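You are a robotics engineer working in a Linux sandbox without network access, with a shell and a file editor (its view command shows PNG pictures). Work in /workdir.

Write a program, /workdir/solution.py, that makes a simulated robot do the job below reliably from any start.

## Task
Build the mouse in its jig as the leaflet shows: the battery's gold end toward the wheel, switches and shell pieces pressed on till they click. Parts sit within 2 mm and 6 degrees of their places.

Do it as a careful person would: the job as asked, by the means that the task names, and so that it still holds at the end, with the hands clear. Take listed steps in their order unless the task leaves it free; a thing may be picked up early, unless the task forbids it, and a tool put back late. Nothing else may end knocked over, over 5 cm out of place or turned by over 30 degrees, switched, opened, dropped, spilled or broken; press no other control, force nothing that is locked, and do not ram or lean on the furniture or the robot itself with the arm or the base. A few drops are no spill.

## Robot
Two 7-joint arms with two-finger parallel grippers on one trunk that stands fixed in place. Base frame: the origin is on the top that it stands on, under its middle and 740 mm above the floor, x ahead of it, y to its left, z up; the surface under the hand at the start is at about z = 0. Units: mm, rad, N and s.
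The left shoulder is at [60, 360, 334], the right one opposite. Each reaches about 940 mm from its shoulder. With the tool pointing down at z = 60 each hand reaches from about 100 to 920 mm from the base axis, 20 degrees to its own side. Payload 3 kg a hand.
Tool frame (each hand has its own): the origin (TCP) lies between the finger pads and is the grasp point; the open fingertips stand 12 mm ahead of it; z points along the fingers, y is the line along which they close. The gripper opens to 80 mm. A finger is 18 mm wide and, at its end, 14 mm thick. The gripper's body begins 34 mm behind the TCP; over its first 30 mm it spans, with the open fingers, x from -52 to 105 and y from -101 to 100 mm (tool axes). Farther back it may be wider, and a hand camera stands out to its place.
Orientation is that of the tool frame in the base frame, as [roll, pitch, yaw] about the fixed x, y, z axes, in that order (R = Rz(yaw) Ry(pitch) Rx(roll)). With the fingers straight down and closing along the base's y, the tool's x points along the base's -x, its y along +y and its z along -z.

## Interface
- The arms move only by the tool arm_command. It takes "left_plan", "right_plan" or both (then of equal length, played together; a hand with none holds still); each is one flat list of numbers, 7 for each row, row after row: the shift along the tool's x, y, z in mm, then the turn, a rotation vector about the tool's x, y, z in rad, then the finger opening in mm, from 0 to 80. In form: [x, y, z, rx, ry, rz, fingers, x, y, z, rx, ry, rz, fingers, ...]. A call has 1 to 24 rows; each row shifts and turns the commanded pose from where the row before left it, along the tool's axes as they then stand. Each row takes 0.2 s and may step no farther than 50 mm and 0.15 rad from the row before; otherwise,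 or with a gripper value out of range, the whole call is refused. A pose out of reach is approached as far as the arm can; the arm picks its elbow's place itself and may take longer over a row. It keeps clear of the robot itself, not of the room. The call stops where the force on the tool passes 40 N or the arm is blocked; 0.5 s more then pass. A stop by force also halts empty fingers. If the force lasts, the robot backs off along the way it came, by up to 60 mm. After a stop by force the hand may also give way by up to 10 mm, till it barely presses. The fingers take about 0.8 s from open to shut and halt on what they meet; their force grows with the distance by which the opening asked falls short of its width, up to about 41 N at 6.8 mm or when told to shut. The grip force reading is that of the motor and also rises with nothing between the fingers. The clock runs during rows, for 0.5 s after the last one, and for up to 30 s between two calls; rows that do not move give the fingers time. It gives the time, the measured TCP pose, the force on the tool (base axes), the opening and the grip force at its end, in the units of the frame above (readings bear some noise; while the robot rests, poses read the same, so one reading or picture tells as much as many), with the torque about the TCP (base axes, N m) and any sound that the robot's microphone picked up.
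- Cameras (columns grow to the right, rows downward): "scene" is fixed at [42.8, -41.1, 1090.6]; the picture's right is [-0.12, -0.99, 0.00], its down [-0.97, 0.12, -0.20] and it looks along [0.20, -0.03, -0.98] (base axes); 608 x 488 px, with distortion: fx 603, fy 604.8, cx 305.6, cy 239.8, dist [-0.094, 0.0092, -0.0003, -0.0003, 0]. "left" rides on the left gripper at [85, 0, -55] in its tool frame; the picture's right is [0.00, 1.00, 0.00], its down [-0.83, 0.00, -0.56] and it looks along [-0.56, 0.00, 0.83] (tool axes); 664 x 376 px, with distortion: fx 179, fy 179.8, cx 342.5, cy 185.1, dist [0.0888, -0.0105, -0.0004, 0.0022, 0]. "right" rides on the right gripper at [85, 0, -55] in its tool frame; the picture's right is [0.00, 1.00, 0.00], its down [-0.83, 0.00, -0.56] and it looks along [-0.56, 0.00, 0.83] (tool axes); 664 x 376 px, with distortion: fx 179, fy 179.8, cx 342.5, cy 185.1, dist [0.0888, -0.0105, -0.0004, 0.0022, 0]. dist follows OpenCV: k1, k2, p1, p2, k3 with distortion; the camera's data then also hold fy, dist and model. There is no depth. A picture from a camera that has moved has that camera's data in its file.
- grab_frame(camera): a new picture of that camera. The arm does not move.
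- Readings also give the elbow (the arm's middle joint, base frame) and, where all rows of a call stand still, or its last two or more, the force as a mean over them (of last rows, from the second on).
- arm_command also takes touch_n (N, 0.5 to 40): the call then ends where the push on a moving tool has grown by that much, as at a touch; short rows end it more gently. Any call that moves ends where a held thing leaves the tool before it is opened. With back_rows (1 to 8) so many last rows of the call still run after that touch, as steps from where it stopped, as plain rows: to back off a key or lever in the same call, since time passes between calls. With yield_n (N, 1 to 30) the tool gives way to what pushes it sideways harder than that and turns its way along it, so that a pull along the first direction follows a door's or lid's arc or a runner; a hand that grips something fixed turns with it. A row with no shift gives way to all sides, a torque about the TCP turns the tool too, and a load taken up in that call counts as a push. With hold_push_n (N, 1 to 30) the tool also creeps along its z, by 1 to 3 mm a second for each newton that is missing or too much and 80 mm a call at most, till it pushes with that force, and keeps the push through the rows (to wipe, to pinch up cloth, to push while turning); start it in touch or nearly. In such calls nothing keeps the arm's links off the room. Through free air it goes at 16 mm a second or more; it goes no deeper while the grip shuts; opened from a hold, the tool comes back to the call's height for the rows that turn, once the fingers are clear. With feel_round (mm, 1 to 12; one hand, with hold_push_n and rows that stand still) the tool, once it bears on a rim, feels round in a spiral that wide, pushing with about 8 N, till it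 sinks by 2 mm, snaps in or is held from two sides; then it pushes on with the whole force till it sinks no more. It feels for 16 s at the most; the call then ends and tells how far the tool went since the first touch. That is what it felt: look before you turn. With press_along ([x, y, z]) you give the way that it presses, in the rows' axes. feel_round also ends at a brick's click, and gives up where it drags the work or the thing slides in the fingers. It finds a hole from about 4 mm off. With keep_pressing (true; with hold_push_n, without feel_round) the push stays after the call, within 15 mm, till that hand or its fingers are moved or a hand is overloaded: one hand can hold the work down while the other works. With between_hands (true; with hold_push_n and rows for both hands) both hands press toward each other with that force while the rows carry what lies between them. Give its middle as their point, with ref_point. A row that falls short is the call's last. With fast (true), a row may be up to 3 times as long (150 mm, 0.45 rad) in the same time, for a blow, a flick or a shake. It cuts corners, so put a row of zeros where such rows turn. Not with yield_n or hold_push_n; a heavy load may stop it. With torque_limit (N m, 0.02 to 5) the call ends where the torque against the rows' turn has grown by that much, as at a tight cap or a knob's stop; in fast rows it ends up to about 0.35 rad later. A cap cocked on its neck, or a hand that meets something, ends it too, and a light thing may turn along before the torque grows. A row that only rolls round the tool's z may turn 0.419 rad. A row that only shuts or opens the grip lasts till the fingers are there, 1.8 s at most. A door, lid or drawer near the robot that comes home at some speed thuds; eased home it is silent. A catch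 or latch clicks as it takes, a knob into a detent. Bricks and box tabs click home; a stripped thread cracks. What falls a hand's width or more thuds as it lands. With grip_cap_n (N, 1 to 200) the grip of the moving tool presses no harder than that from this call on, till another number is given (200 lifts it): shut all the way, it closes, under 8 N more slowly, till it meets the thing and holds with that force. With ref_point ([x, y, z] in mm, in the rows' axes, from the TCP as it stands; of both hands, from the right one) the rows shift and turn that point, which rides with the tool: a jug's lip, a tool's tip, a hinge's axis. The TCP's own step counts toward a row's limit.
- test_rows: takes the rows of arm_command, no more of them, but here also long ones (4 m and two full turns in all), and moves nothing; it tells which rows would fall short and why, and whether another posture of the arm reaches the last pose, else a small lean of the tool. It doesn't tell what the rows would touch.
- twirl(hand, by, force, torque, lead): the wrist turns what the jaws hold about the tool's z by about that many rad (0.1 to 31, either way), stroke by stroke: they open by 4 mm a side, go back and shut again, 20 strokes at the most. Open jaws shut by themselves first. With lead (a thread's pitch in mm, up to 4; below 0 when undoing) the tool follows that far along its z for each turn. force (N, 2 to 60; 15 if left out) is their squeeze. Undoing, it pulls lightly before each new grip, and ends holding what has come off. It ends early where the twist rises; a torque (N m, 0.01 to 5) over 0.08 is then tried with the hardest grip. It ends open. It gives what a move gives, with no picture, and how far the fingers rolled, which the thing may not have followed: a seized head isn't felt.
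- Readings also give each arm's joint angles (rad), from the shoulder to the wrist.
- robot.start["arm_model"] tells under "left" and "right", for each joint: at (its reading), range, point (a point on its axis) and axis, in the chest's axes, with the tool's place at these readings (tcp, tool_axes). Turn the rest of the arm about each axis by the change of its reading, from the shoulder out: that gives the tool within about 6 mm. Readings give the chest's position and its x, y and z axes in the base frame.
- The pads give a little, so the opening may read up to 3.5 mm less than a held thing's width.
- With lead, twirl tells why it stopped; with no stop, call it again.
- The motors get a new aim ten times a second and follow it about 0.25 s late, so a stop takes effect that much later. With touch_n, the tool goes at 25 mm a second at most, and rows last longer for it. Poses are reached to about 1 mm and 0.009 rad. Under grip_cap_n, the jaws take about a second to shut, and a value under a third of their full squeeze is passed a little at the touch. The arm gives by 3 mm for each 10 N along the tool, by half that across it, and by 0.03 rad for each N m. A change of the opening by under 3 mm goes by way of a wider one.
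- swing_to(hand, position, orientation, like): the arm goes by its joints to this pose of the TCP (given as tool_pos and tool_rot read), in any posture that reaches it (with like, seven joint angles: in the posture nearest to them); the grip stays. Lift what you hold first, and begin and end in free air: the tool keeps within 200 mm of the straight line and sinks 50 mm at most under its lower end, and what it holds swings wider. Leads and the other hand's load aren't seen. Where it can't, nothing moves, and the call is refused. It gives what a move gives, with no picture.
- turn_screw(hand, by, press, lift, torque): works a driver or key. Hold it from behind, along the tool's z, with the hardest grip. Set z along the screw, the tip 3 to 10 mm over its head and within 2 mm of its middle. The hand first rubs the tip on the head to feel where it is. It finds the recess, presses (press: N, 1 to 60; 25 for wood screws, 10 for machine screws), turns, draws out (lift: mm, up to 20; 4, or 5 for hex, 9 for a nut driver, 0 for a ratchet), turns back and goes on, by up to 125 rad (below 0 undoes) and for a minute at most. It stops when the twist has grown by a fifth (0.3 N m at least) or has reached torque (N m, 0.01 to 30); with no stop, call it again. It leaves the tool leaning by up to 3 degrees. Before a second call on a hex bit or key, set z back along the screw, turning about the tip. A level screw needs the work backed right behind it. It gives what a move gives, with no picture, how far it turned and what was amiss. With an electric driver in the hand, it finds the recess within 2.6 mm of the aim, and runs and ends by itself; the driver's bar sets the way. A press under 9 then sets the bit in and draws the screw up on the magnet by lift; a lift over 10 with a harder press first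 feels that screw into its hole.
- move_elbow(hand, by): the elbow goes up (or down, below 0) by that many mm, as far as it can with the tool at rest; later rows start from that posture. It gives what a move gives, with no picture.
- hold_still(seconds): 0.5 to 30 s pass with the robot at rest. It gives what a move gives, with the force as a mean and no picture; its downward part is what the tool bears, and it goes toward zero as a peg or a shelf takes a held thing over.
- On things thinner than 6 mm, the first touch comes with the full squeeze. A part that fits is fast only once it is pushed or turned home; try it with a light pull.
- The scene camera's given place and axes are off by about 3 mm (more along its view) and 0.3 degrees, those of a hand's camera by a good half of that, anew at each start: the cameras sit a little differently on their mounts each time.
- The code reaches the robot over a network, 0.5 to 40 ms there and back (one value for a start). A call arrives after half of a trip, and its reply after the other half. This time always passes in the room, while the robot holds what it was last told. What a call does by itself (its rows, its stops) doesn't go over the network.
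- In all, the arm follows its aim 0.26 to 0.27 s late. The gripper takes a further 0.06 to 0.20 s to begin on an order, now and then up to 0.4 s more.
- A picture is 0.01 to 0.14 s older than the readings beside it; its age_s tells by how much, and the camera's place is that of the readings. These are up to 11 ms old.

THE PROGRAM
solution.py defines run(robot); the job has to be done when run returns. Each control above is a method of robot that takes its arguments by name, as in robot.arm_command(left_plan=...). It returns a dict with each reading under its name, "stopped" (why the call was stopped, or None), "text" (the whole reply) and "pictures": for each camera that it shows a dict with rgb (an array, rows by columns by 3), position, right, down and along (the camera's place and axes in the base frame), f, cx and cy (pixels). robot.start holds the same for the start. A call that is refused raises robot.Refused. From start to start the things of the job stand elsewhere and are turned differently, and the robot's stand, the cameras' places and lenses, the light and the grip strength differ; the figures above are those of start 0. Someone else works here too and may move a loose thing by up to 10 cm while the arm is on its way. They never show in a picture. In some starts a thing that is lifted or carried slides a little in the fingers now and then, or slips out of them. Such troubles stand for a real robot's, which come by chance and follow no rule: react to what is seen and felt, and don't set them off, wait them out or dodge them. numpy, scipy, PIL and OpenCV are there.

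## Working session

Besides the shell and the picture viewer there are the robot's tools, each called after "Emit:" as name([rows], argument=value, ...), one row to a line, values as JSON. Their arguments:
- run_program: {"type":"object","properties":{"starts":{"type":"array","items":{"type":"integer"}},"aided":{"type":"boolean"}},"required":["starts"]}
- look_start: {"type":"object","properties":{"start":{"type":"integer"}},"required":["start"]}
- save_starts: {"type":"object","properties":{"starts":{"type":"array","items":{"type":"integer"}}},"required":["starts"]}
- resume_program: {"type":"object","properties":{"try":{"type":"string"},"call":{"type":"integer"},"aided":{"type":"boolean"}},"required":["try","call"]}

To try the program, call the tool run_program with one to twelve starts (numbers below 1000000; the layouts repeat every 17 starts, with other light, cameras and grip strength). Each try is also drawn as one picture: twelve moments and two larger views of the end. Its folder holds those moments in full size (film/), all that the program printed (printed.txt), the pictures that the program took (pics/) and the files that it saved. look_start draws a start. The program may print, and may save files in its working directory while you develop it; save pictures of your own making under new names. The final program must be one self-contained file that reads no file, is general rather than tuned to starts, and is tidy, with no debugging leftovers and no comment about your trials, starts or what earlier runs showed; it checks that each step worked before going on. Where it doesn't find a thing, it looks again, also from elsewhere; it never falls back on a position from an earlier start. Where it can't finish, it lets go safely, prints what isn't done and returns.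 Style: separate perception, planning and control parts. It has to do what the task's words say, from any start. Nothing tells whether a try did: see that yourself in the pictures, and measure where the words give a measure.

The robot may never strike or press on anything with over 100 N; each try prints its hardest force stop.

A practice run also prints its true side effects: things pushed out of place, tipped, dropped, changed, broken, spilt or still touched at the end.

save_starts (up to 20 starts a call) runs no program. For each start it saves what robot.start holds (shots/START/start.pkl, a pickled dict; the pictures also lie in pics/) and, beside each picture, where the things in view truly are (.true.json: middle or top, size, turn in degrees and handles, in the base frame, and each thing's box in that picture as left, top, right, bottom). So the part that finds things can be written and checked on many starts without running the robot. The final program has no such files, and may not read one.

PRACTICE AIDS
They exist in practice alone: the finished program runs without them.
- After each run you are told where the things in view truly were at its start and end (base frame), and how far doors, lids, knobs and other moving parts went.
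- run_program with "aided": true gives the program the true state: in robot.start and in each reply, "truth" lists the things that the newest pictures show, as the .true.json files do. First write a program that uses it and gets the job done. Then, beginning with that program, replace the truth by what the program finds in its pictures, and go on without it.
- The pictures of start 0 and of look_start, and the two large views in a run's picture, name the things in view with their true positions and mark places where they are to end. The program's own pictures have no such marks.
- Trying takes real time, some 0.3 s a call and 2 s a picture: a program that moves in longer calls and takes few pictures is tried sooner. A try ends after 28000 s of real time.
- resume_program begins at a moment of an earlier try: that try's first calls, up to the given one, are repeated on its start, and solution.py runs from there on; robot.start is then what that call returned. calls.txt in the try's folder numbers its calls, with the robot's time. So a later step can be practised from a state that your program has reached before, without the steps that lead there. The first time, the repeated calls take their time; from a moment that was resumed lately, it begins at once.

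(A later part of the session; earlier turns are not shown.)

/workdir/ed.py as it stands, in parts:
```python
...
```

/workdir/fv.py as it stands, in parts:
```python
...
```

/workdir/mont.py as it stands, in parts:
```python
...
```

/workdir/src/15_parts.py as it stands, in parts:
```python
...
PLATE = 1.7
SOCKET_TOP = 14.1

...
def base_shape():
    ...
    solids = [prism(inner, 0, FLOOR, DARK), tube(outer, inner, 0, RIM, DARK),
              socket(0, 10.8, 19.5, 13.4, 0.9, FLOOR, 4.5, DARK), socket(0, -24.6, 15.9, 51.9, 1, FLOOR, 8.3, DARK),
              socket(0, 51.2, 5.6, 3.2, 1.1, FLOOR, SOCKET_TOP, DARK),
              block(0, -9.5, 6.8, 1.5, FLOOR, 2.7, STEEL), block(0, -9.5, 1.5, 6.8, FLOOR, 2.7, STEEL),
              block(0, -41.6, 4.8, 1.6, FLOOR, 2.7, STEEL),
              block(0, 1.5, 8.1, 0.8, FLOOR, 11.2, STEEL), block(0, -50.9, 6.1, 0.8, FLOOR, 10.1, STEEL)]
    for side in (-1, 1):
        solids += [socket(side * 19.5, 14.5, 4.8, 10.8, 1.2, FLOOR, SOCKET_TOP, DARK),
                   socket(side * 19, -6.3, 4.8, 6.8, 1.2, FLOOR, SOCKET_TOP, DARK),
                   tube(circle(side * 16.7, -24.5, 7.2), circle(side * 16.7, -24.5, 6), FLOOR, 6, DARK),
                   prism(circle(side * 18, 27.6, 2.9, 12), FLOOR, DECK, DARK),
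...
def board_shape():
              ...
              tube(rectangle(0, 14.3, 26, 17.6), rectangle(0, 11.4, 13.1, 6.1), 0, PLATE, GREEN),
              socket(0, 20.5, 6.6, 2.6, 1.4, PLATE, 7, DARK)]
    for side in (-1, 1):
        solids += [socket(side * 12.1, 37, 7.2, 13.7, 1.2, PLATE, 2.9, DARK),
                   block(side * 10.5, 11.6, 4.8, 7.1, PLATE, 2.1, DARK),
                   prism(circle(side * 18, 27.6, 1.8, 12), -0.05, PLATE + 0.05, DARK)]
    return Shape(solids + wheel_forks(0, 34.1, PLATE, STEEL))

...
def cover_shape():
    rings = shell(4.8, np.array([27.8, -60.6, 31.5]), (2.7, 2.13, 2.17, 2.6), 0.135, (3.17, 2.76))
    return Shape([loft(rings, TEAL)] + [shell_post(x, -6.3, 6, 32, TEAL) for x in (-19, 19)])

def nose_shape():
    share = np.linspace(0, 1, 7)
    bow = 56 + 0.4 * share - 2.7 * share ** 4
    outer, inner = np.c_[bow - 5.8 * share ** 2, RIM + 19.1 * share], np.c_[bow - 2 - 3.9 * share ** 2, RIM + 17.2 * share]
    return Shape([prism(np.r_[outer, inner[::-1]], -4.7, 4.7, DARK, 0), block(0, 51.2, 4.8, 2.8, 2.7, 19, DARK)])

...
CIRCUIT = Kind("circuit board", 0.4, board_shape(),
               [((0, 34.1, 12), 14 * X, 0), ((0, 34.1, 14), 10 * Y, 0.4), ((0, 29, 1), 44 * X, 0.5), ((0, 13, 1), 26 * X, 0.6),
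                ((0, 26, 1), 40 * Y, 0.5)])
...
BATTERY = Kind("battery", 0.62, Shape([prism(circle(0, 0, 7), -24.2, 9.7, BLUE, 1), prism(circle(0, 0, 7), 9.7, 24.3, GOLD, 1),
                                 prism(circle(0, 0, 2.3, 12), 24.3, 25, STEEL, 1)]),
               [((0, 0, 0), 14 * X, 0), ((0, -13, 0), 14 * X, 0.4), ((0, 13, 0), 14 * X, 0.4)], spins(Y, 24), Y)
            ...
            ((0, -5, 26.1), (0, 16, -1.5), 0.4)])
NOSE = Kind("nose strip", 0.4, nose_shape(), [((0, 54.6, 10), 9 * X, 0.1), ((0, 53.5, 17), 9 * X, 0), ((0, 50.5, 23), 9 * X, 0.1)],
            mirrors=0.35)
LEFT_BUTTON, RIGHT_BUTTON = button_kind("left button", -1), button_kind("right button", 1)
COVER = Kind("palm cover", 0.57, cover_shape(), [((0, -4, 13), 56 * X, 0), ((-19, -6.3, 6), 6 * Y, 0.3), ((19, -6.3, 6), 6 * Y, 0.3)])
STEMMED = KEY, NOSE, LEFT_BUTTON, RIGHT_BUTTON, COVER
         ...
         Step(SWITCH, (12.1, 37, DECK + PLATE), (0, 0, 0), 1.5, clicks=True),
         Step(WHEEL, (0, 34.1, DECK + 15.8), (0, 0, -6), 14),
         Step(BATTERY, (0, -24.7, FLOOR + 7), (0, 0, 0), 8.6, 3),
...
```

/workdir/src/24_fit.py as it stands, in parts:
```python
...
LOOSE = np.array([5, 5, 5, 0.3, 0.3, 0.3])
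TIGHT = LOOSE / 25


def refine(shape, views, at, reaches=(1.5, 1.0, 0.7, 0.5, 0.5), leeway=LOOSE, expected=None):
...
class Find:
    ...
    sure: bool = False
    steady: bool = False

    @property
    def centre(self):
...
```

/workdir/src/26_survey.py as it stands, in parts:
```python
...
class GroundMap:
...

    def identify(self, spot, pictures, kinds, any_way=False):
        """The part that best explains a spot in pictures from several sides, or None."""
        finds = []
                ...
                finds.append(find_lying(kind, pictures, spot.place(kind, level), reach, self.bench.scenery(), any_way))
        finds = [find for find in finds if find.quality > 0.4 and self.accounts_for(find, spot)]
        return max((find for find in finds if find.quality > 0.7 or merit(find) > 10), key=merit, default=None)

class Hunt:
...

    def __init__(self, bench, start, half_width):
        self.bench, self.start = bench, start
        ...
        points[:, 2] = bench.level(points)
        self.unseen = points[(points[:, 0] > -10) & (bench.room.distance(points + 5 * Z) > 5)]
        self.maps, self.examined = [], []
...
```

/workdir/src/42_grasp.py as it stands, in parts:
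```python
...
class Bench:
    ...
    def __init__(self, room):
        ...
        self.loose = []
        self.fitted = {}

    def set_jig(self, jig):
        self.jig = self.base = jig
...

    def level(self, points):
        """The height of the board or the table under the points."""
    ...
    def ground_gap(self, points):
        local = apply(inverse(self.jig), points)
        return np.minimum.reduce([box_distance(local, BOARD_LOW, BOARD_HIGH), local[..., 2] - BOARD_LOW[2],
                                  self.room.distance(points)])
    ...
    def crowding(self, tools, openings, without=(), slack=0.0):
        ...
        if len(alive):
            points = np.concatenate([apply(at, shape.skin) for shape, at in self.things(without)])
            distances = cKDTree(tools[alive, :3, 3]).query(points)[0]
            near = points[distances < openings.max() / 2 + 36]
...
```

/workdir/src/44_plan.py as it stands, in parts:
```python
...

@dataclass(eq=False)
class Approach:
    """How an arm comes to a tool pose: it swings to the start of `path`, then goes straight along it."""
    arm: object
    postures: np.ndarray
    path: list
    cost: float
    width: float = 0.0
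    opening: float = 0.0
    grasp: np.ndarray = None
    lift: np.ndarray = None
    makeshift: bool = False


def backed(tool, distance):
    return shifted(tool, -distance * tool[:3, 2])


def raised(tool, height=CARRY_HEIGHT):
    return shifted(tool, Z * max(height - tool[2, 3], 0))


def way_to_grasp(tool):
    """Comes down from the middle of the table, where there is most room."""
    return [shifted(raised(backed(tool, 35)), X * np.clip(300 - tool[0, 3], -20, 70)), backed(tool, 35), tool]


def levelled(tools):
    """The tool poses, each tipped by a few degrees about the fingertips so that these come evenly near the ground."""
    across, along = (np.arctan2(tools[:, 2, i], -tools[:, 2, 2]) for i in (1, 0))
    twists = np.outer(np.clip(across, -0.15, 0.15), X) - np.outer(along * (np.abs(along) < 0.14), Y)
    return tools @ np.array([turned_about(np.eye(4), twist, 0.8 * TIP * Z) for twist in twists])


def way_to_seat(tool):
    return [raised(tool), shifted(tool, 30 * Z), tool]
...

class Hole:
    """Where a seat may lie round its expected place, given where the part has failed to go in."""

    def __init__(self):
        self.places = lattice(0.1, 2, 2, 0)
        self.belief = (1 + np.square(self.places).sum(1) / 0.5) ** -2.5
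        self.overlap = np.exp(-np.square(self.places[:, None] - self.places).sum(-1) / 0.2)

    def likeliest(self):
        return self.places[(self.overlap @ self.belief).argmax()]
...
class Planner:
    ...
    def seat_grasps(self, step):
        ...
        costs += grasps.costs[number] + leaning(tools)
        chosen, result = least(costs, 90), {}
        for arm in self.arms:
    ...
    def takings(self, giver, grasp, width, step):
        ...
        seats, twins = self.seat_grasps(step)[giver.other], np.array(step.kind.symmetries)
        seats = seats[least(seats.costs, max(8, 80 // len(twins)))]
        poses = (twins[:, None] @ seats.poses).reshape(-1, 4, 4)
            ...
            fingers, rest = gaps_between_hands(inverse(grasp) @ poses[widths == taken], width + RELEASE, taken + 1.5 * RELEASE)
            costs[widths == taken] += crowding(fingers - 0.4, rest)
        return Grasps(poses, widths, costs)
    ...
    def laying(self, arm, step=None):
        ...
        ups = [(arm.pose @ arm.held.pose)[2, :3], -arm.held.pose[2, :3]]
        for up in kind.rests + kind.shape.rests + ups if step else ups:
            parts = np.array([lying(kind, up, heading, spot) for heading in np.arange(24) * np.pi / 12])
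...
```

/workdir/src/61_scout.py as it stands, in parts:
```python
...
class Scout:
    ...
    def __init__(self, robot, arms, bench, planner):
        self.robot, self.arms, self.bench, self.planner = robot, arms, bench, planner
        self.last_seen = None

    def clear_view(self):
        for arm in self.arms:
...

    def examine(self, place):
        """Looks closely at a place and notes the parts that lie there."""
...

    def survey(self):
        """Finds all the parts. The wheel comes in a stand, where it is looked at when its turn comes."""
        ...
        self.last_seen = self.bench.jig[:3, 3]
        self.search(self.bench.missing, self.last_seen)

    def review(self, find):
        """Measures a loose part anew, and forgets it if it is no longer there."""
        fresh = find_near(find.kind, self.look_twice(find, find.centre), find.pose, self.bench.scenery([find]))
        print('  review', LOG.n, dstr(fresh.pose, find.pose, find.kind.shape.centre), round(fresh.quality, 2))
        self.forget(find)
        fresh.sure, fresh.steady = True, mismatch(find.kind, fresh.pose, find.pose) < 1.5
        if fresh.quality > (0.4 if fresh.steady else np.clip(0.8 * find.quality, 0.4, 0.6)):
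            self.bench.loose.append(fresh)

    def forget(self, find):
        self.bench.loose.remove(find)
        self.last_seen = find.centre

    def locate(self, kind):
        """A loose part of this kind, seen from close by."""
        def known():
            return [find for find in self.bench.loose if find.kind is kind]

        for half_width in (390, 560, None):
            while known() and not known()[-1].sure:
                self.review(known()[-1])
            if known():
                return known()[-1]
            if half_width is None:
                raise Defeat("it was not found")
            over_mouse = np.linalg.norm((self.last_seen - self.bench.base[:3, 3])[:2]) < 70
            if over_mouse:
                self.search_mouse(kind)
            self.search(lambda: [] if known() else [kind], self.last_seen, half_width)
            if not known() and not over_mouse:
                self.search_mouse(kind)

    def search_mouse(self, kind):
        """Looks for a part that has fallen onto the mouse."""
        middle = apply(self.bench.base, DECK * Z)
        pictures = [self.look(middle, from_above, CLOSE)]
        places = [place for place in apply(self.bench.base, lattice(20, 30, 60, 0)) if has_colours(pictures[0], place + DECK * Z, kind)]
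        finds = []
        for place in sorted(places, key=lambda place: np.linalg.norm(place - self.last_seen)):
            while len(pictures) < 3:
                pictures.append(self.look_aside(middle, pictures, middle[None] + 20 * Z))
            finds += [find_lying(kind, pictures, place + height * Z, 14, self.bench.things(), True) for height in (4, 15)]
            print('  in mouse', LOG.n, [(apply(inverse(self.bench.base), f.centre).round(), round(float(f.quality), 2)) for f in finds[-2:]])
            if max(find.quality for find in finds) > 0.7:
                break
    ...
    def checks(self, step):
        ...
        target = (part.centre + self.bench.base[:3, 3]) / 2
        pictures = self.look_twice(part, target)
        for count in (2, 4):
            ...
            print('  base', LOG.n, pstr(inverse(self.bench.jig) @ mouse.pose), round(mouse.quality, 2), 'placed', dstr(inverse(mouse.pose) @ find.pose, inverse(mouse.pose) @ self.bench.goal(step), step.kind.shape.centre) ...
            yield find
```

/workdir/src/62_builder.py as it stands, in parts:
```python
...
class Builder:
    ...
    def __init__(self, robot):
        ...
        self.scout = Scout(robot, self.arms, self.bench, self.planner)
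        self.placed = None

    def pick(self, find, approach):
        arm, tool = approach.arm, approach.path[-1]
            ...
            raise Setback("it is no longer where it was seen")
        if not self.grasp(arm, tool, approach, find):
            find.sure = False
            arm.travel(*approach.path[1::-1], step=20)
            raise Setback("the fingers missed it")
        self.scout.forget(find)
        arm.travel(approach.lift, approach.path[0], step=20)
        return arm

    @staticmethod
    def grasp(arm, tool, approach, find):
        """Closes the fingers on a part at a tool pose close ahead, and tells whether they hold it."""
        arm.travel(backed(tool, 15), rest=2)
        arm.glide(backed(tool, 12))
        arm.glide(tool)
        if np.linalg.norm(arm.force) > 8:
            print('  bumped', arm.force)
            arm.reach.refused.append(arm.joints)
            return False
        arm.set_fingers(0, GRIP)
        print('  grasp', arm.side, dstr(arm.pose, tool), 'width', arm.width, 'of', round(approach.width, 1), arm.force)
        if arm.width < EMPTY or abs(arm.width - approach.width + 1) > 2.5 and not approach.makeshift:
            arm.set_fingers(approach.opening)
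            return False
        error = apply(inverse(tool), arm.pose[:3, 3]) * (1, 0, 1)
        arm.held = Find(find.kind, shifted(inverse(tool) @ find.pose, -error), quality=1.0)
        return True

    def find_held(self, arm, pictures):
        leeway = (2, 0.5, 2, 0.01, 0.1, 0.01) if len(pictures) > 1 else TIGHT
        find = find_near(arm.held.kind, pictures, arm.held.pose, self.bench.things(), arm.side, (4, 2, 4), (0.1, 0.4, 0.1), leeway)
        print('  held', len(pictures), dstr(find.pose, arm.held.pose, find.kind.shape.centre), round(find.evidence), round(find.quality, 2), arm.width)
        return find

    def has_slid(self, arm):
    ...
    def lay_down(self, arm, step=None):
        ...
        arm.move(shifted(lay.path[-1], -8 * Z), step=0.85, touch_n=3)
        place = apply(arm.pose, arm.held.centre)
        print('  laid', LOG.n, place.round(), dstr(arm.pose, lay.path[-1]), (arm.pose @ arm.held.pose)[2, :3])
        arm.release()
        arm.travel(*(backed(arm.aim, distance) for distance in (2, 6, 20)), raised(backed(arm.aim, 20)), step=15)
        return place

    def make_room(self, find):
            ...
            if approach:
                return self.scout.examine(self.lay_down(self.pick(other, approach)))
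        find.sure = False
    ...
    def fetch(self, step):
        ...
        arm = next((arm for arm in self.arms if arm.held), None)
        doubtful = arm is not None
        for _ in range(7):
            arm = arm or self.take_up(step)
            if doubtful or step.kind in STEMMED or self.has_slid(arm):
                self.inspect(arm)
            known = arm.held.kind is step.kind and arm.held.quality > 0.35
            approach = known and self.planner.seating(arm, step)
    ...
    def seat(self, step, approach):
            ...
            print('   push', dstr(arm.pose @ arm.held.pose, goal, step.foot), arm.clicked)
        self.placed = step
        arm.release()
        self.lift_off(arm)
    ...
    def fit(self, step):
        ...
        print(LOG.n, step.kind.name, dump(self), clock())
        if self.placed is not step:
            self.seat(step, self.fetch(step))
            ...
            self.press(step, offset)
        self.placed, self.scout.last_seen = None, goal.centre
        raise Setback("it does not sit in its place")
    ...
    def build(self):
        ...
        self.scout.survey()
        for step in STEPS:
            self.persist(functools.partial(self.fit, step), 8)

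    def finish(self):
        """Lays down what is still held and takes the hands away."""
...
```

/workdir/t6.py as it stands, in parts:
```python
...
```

```bash
cd /workdir && cat > e.py <<'EOF'
from ed import sub
sub('15','SOCKET_TOP = 14.1','SOCKET_TOP = 13.9',
'socket(0, -24.6, 15.9, 51.9, 1, FLOOR, 8.3, DARK)','socket(0, -24.1, 15.6, 51.4, 1.1, FLOOR, 8.1, DARK)',
'socket(0, 51.2, 5.6, 3.2, 1.1, FLOOR, SOCKET_TOP, DARK)','socket(0, 49.4, 5.5, 3.5, 1.3, FLOOR, 11.9, DARK)',
'block(0, 1.5, 8.1, 0.8, FLOOR, 11.2, STEEL), block(0, -50.9, 6.1, 0.8, FLOOR, 10.1, STEEL)','block(0, 1.9, 8.2, 1.1, FLOOR, 13, STEEL), block(0, -49.9, 6.1, 1.1, FLOOR, 13, STEEL)',
'socket(side * 19.5, 14.5, 4.8, 10.8, 1.2,','socket(side * 19.5, 14.5, 4.6, 10.6, 1.5,',
'socket(side * 19, -6.3, 4.8, 6.8, 1.2,','socket(side * 19, -5, 4.6, 6.6, 1.5,',
'tube(circle(side * 16.7, -24.5, 7.2), circle(side * 16.7, -24.5, 6), FLOOR, 6, DARK)','tube(circle(side * 17, -24, 7.2), circle(side * 17, -24, 6), FLOOR, 7.1, DARK)',
'socket(0, 20.5, 6.6, 2.6, 1.4, PLATE, 7, DARK)','socket(0, 18, 6.6, 2.6, 1.3, PLATE, 10.1, DARK)',
'7.2, 13.7, 1.2, PLATE, 2.9, DARK','6.8, 13.6, 1.2, PLATE, 4.1, DARK',
'wheel_forks(0, 34.1,','wheel_forks(0, 34,','(0, 34.1, DECK + 15.8)','(0, 34, DECK + 15.6)','(0, 34.1, 12)','(0, 34, 12)','(0, 34.1, 14)','(0, 34, 14)',
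'shell(4.8, ','shell(4.5, ','shell_post(x, -6.3,','shell_post(x, -5,','(-19, -6.3, 6)','(-19, -5, 6)','(19, -6.3, 6)','(19, -5, 6)',
'bow = 56 +','bow = 55.5 +','block(0, 51.2, 4.8, 2.8, 2.7, 19, DARK)','block(0, 49.4, 4.9, 2.9, 2.8, 21.5, DARK)',
'(0, 54.6, 10)','(0, 54.1, 10)','(0, 53.5, 17)','(0, 53, 17)','(0, 50.5, 23)','(0, 50, 23)',
'circle(0, 0, 2.3, 12), 24.3, 25,','circle(0, 0, 2.4, 12), 24.3, 25.8,',
('@dataclass(eq=False)\nclass Step','BOARD_LOW,'),'''@dataclass(eq=False)
class Step:
    """A part's place in the mouse.

    Its foot meets the seat's rim `lead` above the place and is safely in below `gate`; from `drop` it may be let go.
    `doubt` is how far to feel for the seat across and along the mouse.
    """
    kind: Kind
    place: tuple
    foot: tuple
    lead: float
    gate: float
    drop: float = 0.0
    clicks: bool = False
    doubt: tuple = (2, 2)


STEPS = [Step(LENS, (0, 11.2, FLOOR), (0, 0, 0), 2, 1.1),
         Step(CIRCUIT, (0, 0, DECK), (0, 22, 0), 8.5, 2.5),
         Step(SWITCH, (-12.1, 37, DECK + PLATE), (0, 0, 0), 2.4, 1, clicks=True),
         Step(SWITCH, (12.1, 37, DECK + PLATE), (0, 0, 0), 2.4, 1, clicks=True),
         Step(WHEEL, (0, 34, DECK + 15.6), (0, 0, -6), 14, 8, doubt=(2.5, 0.5)),
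         Step(BATTERY, (0, -25.1, FLOOR + 7), (0, 0, 0), 10.6, 4, 3, doubt=(0.3, 2)),
         Step(WEIGHT, (-17, -24, FLOOR + 6.6), (0, 0, -6.9), 4.8, 3.3, 2.6),
         Step(WEIGHT, (17, -24, FLOOR + 6.6), (0, 0, -6.9), 4.8, 3.3, 2.6),
         Step(KEY, (0, 18, DECK + PLATE), (0, 0, 0), 8.4, 5.5, clicks=True),
         Step(NOSE, (0, 0, 0), (0, 49.4, 2.8), 9.1, 6.5, clicks=True),
         Step(LEFT_BUTTON, (0, 0, 0), (-19.5, 14.5, 2.7), 11.3, 9, 6, clicks=True),
         Step(RIGHT_BUTTON, (0, 0, 0), (19.5, 14.5, 2.7), 11.3, 9, 6, clicks=True),
         Step(COVER, (0, 0, 0), (0, -5, 2.7), 11.3, 9, clicks=True)]

''')
sub('44',('class Hole','    def likeliest'),'''class Hole:
    """Where a seat may lie round its expected place, given where the part has failed to go in."""

    def __init__(self, axes, doubt):
        self.places = lattice(0.1, *doubt, 0) @ axes.T
        self.belief = (1 + np.square(self.places).sum(1) / 0.5) ** -2.5
        self.overlap = np.exp(-np.square(self.places[:, None] - self.places).sum(-1) / 0.2)

''',
'costs[widths == taken] += crowding(fingers - 0.4, rest)','costs[widths == taken] += crowding(fingers - 0.4, rest) + 3 * ramp(rest, 12, 4) + ramp(fingers, 2.5, 1)',
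'chosen, result = least(costs, 90), {}','chosen, result = least(costs, 160 if step.kind in STEMMED else 90), {}',
'max(8, 80 // len(twins))','max(8, 130 // len(twins))',
'for up in kind.rests + kind.shape.rests + ups if step else ups:','rests = kind.rests + kind.shape.rests[:4] + [Z] * (kind not in STEMMED)\n        for up in rests + ups if step else ups:',
'''def way_to_seat''','''def squared(kind, held):
    """A part's pose in the tool frame once the pads have turned it flat against themselves."""
    spans = unit([(held @ twin)[:3, :3] @ span for twin in kind.symmetries for _, span, _ in kind.holds])
    span = spans[np.abs(spans[:, 1]).argmax()]
    return turned_about(held, np.cross(span * np.sign(span[1]), Y), 0.8 * TIP * Z) if abs(span[1]) > 0.98 else held


def way_to_seat''')
sub('42','''            points = np.concatenate([apply(at, shape.skin) for shape, at in self.things(without)])
            distances''','''            points = np.concatenate([apply(at, shape.skin) for shape, at in self.scenery(without)])
            points = points[(np.abs(points - tools[alive[0], :3, 3]) < 200).all(1)]
            distances''',
'''        self.fitted = {}
''','''        self.fitted = {}
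        self.phantoms = []
''','''    def level(self''','''    def is_possible(self, find):
        """Whether a part could be there: not inside another one, nor where the fingers have found nothing."""
        skins = cKDTree(np.concatenate([apply(at, shape.skin) for shape, at in self.things([find])]))
        touching = skins.query(apply(find.pose, find.kind.shape.skin), distance_upper_bound=1)[0] < 0.8
        return touching.mean() < 0.3 and not any(
            other.kind is find.kind and np.linalg.norm(other.centre - find.centre) < 5 for other in self.phantoms)

    def level(self''')
sub('26','def identify(self, spot, pictures, kinds, any_way=False):\n        """The part that best explains a spot in pictures from several sides, or None."""','def identify(self, spot, pictures, kinds, sought, any_way):\n        """The part that best explains a spot in pictures from several sides, or None. The sought kind may be fainter."""',
'''        finds = [find for find in finds if find.quality > 0.4 and self.accounts_for(find, spot)]
        return max((find for find in finds if find.quality > 0.7 or merit(find) > 10), key=merit, default=None)''','''        finds = [find for find in finds if find.quality > 0.4 and self.accounts_for(find, spot) and self.bench.is_possible(find)]
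        finds = [find for find in finds if find.quality > 0.7 or merit(find) > (3 if find.kind is sought else 10)]
        return max(finds, key=lambda find: merit(find) * (1.3 if find.kind is sought else 1), default=None)''',
'def __init__(self, bench, start, half_width):','def __init__(self, bench, start, half_width, reach):',
'''        self.unseen = points[(points[:, 0] > -10) & (bench.room.distance(points + 5 * Z) > 5)]''','''        points = points[np.linalg.norm(points - start, axis=1) < reach]
        self.unseen = points[(points[:, 0] > -10) & (bench.room.distance(points + 5 * Z) > 5)]''')
sub('61',('    def examine(','    def survey'),'''    def examine(self, place, sought=None):
        """Looks closely at a place and notes the parts that lie there."""
        pictures = [self.look(place, from_above, CLOSE)]
        ground, kinds = GroundMap(pictures[0], self.bench), dict.fromkeys(step.kind for step in self.bench.unfitted())
        for spot in itertools.islice(iter(lambda: ground.spot_at(place), None), 3):
            find = None
            for count, any_way in ((2, False), (3, False), (3, True))[:3 if spot.weight > 35 else 1]:
                if len(pictures) < count:
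                    pictures.append(self.look_aside(place, pictures))
                find = max(ground.identify(spot, pictures, kinds, sought, any_way), find if any_way else None, key=merit)
                if find and find.quality > 0.72:
                    break
            print('  examined', LOG.n, place.round(), round(spot.weight), len(pictures), any_way, find and (find.kind.name, find.centre.round(1), round(float(find.quality), 2)))
            if find is None:
                break
            find.sure = np.linalg.norm(find.centre - place) < 20
            self.bench.loose.append(find)
        return ground

    def search(self, sought, half_width, reach=np.inf):
        """Looks over the table, from where a part was last seen outward, for one kind or else for all that is missing."""
        def wanted():
            return [sought] * (not self.known(sought)) if sought else self.bench.missing()

        hunt = Hunt(self.bench, self.last_seen * (1, 1, 0), half_width, reach)
        while wanted() and len(hunt.examined) < 30:
            (promise, place), target = hunt.best_lead(wanted()), hunt.next_target()
            if target is None and (place is None or np.isfinite(reach) and promise < 0.8):
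                return
            try:
                if promise > 1.2 or target is None:
                    hunt.examined.append(place)
                    hunt.add(self.examine(place, sought), place)
                else:
                    hunt.give_up(target)
                    hunt.add(GroundMap(self.look(target, from_above, FAR), self.bench), target)
            except Setback as reason:
                print('  !! search', reason)
                continue

''','self.search(self.bench.missing, self.last_seen)','self.search(None, 390)',
('    def review(','    def search_mouse'),'''    def review(self, find):
        """Measures a loose part anew, and forgets it if it is no longer there."""
        fresh = find_near(find.kind, self.look_twice(find, find.centre), find.pose, self.bench.scenery([find]),
                          reach=(5, 5, 0), sway=(0, 0, 0.3), leeway=RESTING)
        print('  review', LOG.n, dstr(fresh.pose, find.pose, find.kind.shape.centre), round(fresh.quality, 2))
        self.forget(find)
        fresh.sure, fresh.steady = True, mismatch(find.kind, fresh.pose, find.pose) < 1.5
        fresh.misses = find.misses * fresh.steady
        if fresh.misses > 1:
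            self.bench.phantoms.append(fresh)
        elif fresh.quality > (0.4 if fresh.steady else np.clip(0.8 * find.quality, 0.4, 0.6)):
            self.bench.loose.append(fresh)

    def forget(self, find):
        self.bench.loose.remove(find)
        self.last_seen = find.centre

    def known(self, kind):
        return [find for find in self.bench.loose if find.kind is kind]

    def locate(self, kind):
        """A loose part of this kind, seen from close by."""
        searches = [lambda: self.search(kind, 560, 120), lambda: self.search_mouse(kind), lambda: self.search(kind, 390),
                    self.doubt_all, lambda: self.search(kind, 560)]
        while not self.known(kind) or not self.known(kind)[-1].sure:
            if self.known(kind):
                self.review(self.known(kind)[-1])
            elif searches:
                searches.pop(0)()
            else:
                raise Defeat("it was not found")
        return self.known(kind)[-1]

    def doubt_all(self):
        """Forgets what may have been taken for something else."""
        self.bench.loose = [find for find in self.bench.loose if find.kind not in (LENS, WEIGHT, NOSE)]
        self.bench.phantoms = []

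''',
'''            finds += [find_lying(kind, pictures, place + height * Z, 14, self.bench.things(), True) for height in (4, 15)]
''','''            guesses = [find_lying(kind, pictures, place + height * Z, 14, self.bench.things(), True) for height in (4, 15)]
            finds += filter(self.bench.is_possible, guesses)
''','round(float(f.quality), 2)) for f in finds[-2:]]','round(float(f.quality), 2), f in finds) for f in guesses]',
'if max(find.quality for find in finds) > 0.7:','if any(find.quality > 0.8 for find in finds):',
'''            yield find
''','''            yield find

    def displaced(self):
        """The steps whose parts lie loosely in the mouse and, by the last check's pictures, are no longer in place."""
        steps = []
        for step, part in self.bench.fitted.items():
            if step.kind in (WHEEL, BATTERY, WEIGHT):
                things = self.bench.things([part])
                directions = unit([picture.pose[:3, 3] - part.centre for picture in self.mouse_pictures])
                if self.bench.hiding(part.marks, directions, [part]).min() < 0.5:
                    find = find_near(step.kind, self.mouse_pictures, part.pose, things, reach=(1, 1, 0), sway=(0, 0, 0), leeway=RESTING)
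                    print('   still', step.kind.name, round(find.quality, 2), dstr(find.pose, part.pose))
                    steps += [step] * bool(find.quality < 0.4 or np.linalg.norm(find.centre - part.centre) > 1.5)
        return steps
''','pictures = self.look_twice(part, target)','pictures = self.mouse_pictures = self.look_twice(part, target)',
'''        self.last_seen = None
''','''        self.last_seen = None
        self.mouse_pictures = []
''')
sub('24','TIGHT = LOOSE / 25\n','TIGHT = LOOSE / 25\nRESTING = LOOSE * (1, 1, 0.04, 0.01, 0.01, 1)\n','    steady: bool = False\n','    steady: bool = False\n    misses: int = 0\n')
sub('62',('        if not self.grasp(arm, tool, approach, find)','    def find_held'),'''        if not self.grasp(arm, tool, approach, find):
            find.sure = False
            arm.travel(*approach.path[1::-1], step=20)
            raise Setback("the fingers missed it")
        self.scout.forget(find)
        self.stumbles = 0
        arm.travel(approach.lift, approach.path[0], step=20)
        return arm

    def grasp(self, arm, tool, approach, find):
        """Closes the fingers on a part at a tool pose close ahead, and tells whether they hold it."""
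        spare = max(1.5 - self.bench.finger_height(tool[None], approach.opening)[0], 0)
        arm.travel(backed(tool, 15), rest=2)
        arm.glide(backed(tool, 12))
        arm.glide(shifted(tool, spare * Z))
        if np.linalg.norm(arm.force) > 8:
            print('  bumped', arm.force)
            arm.reach.refused.append(arm.joints)
            return False
        if spare:
            arm.move(shifted(arm.aim, Z * min(tool[2, 3] - arm.pose[2, 3], 0)), step=0.4, rest=1, touch_n=3)
        arm.set_fingers(0, GRIP)
        print('  grasp', arm.side, dstr(arm.pose, tool), 'width', arm.width, 'of', round(approach.width, 1), arm.force, round(spare, 1))
        if arm.width < EMPTY or abs(arm.width - approach.width + 1) > 2.5 and not approach.makeshift:
            find.misses += arm.width < EMPTY
            arm.reach.refused.append(arm.joints)
            arm.set_fingers(approach.opening)
            return False
        error = apply(inverse(tool), arm.pose[:3, 3]) * (1, 0, 1)
        arm.held = Find(find.kind, squared(find.kind, shifted(inverse(tool) @ find.pose, -error)), quality=1.0)
        return True

''',
'''        doubtful = arm is not None
''','''        doubtful = arm is not None
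        self.stumbles += doubtful
''','known = arm.held.kind is step.kind and arm.held.quality > 0.35','known = arm.held.kind is step.kind and arm.held.quality > 0.2 and self.stumbles < 3',
'''        self.placed = None

''','''        self.placed = set()
        self.stumbles = 0

''','self.placed = step\n','self.placed.add(step)\n','if self.placed is not step:','if step not in self.placed:',
'self.placed, self.scout.last_seen = None, goal.centre','self.placed.remove(step)\n        self.scout.last_seen = goal.centre',
'''        for step in STEPS:
            self.persist(functools.partial(self.fit, step), 8)
''','''        for step in STEPS:
            self.persist(functools.partial(self.fit, step), 10)
            for earlier in self.scout.displaced():
                del self.bench.fitted[earlier]
                self.persist(functools.partial(self.fit, earlier), 10)
''',
'''        place = apply(arm.pose, arm.held.centre)
''','''        kind, place = arm.held.kind, apply(arm.pose, arm.held.centre)
''','        return place\n','        return place, kind\n','self.scout.examine(self.lay_down(','self.scout.examine(*self.lay_down(')
EOF
python e.py; python -c "
from lib import *
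print(len(BOARD_RIM.skin)); print(NOSE.shape.rests,COVER.shape.rests)"; python fv.py 030_start48 612 622 300
```

```text
63772
[array([0.  , 1.  , 0.03]), array([-0.  , -0.96, -0.26]), array([0.95, 0.29, 0.1 ]), array([-0.95,  0.29,  0.1 ]), array([ 0.92, -0.  ,  0.4 ]), array([-0.92,  0.  ,  0.4 ]), array([-0.  , -0.75,  0.67]), array([-0.,  0.,  1.])] [array([-0.02,  0.16, -0.99]), array([0.  , 0.11, 0.99]), array([ 0., -1., -0.]), array([ 0.  , -0.63,  0.78])]
3
```

View /workdir/v/a.jpg

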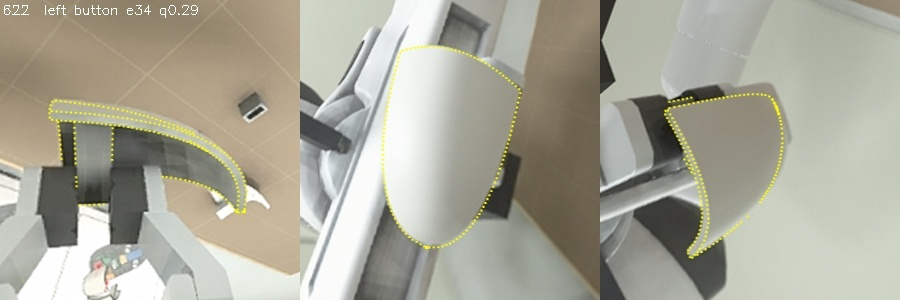

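```bash
cd /workdir && sed -i 's/arm.held.quality > 0.2 and/arm.held.quality > 0.12 and/' src/62_builder.py && python t6.py && (for i in $(seq 60); do sleep 60; free -m | sed -n 2p; done > v/mem.txt 2>&1 &)
```

```text
nose strip [ 181.53 -279.88    4.54] [ 0.02 -0.95 -0.3 ] [ 245.11 -118.13   -7.46]
right button 0.6198670018687262
(np.float64(6.706150530521115), True)
```

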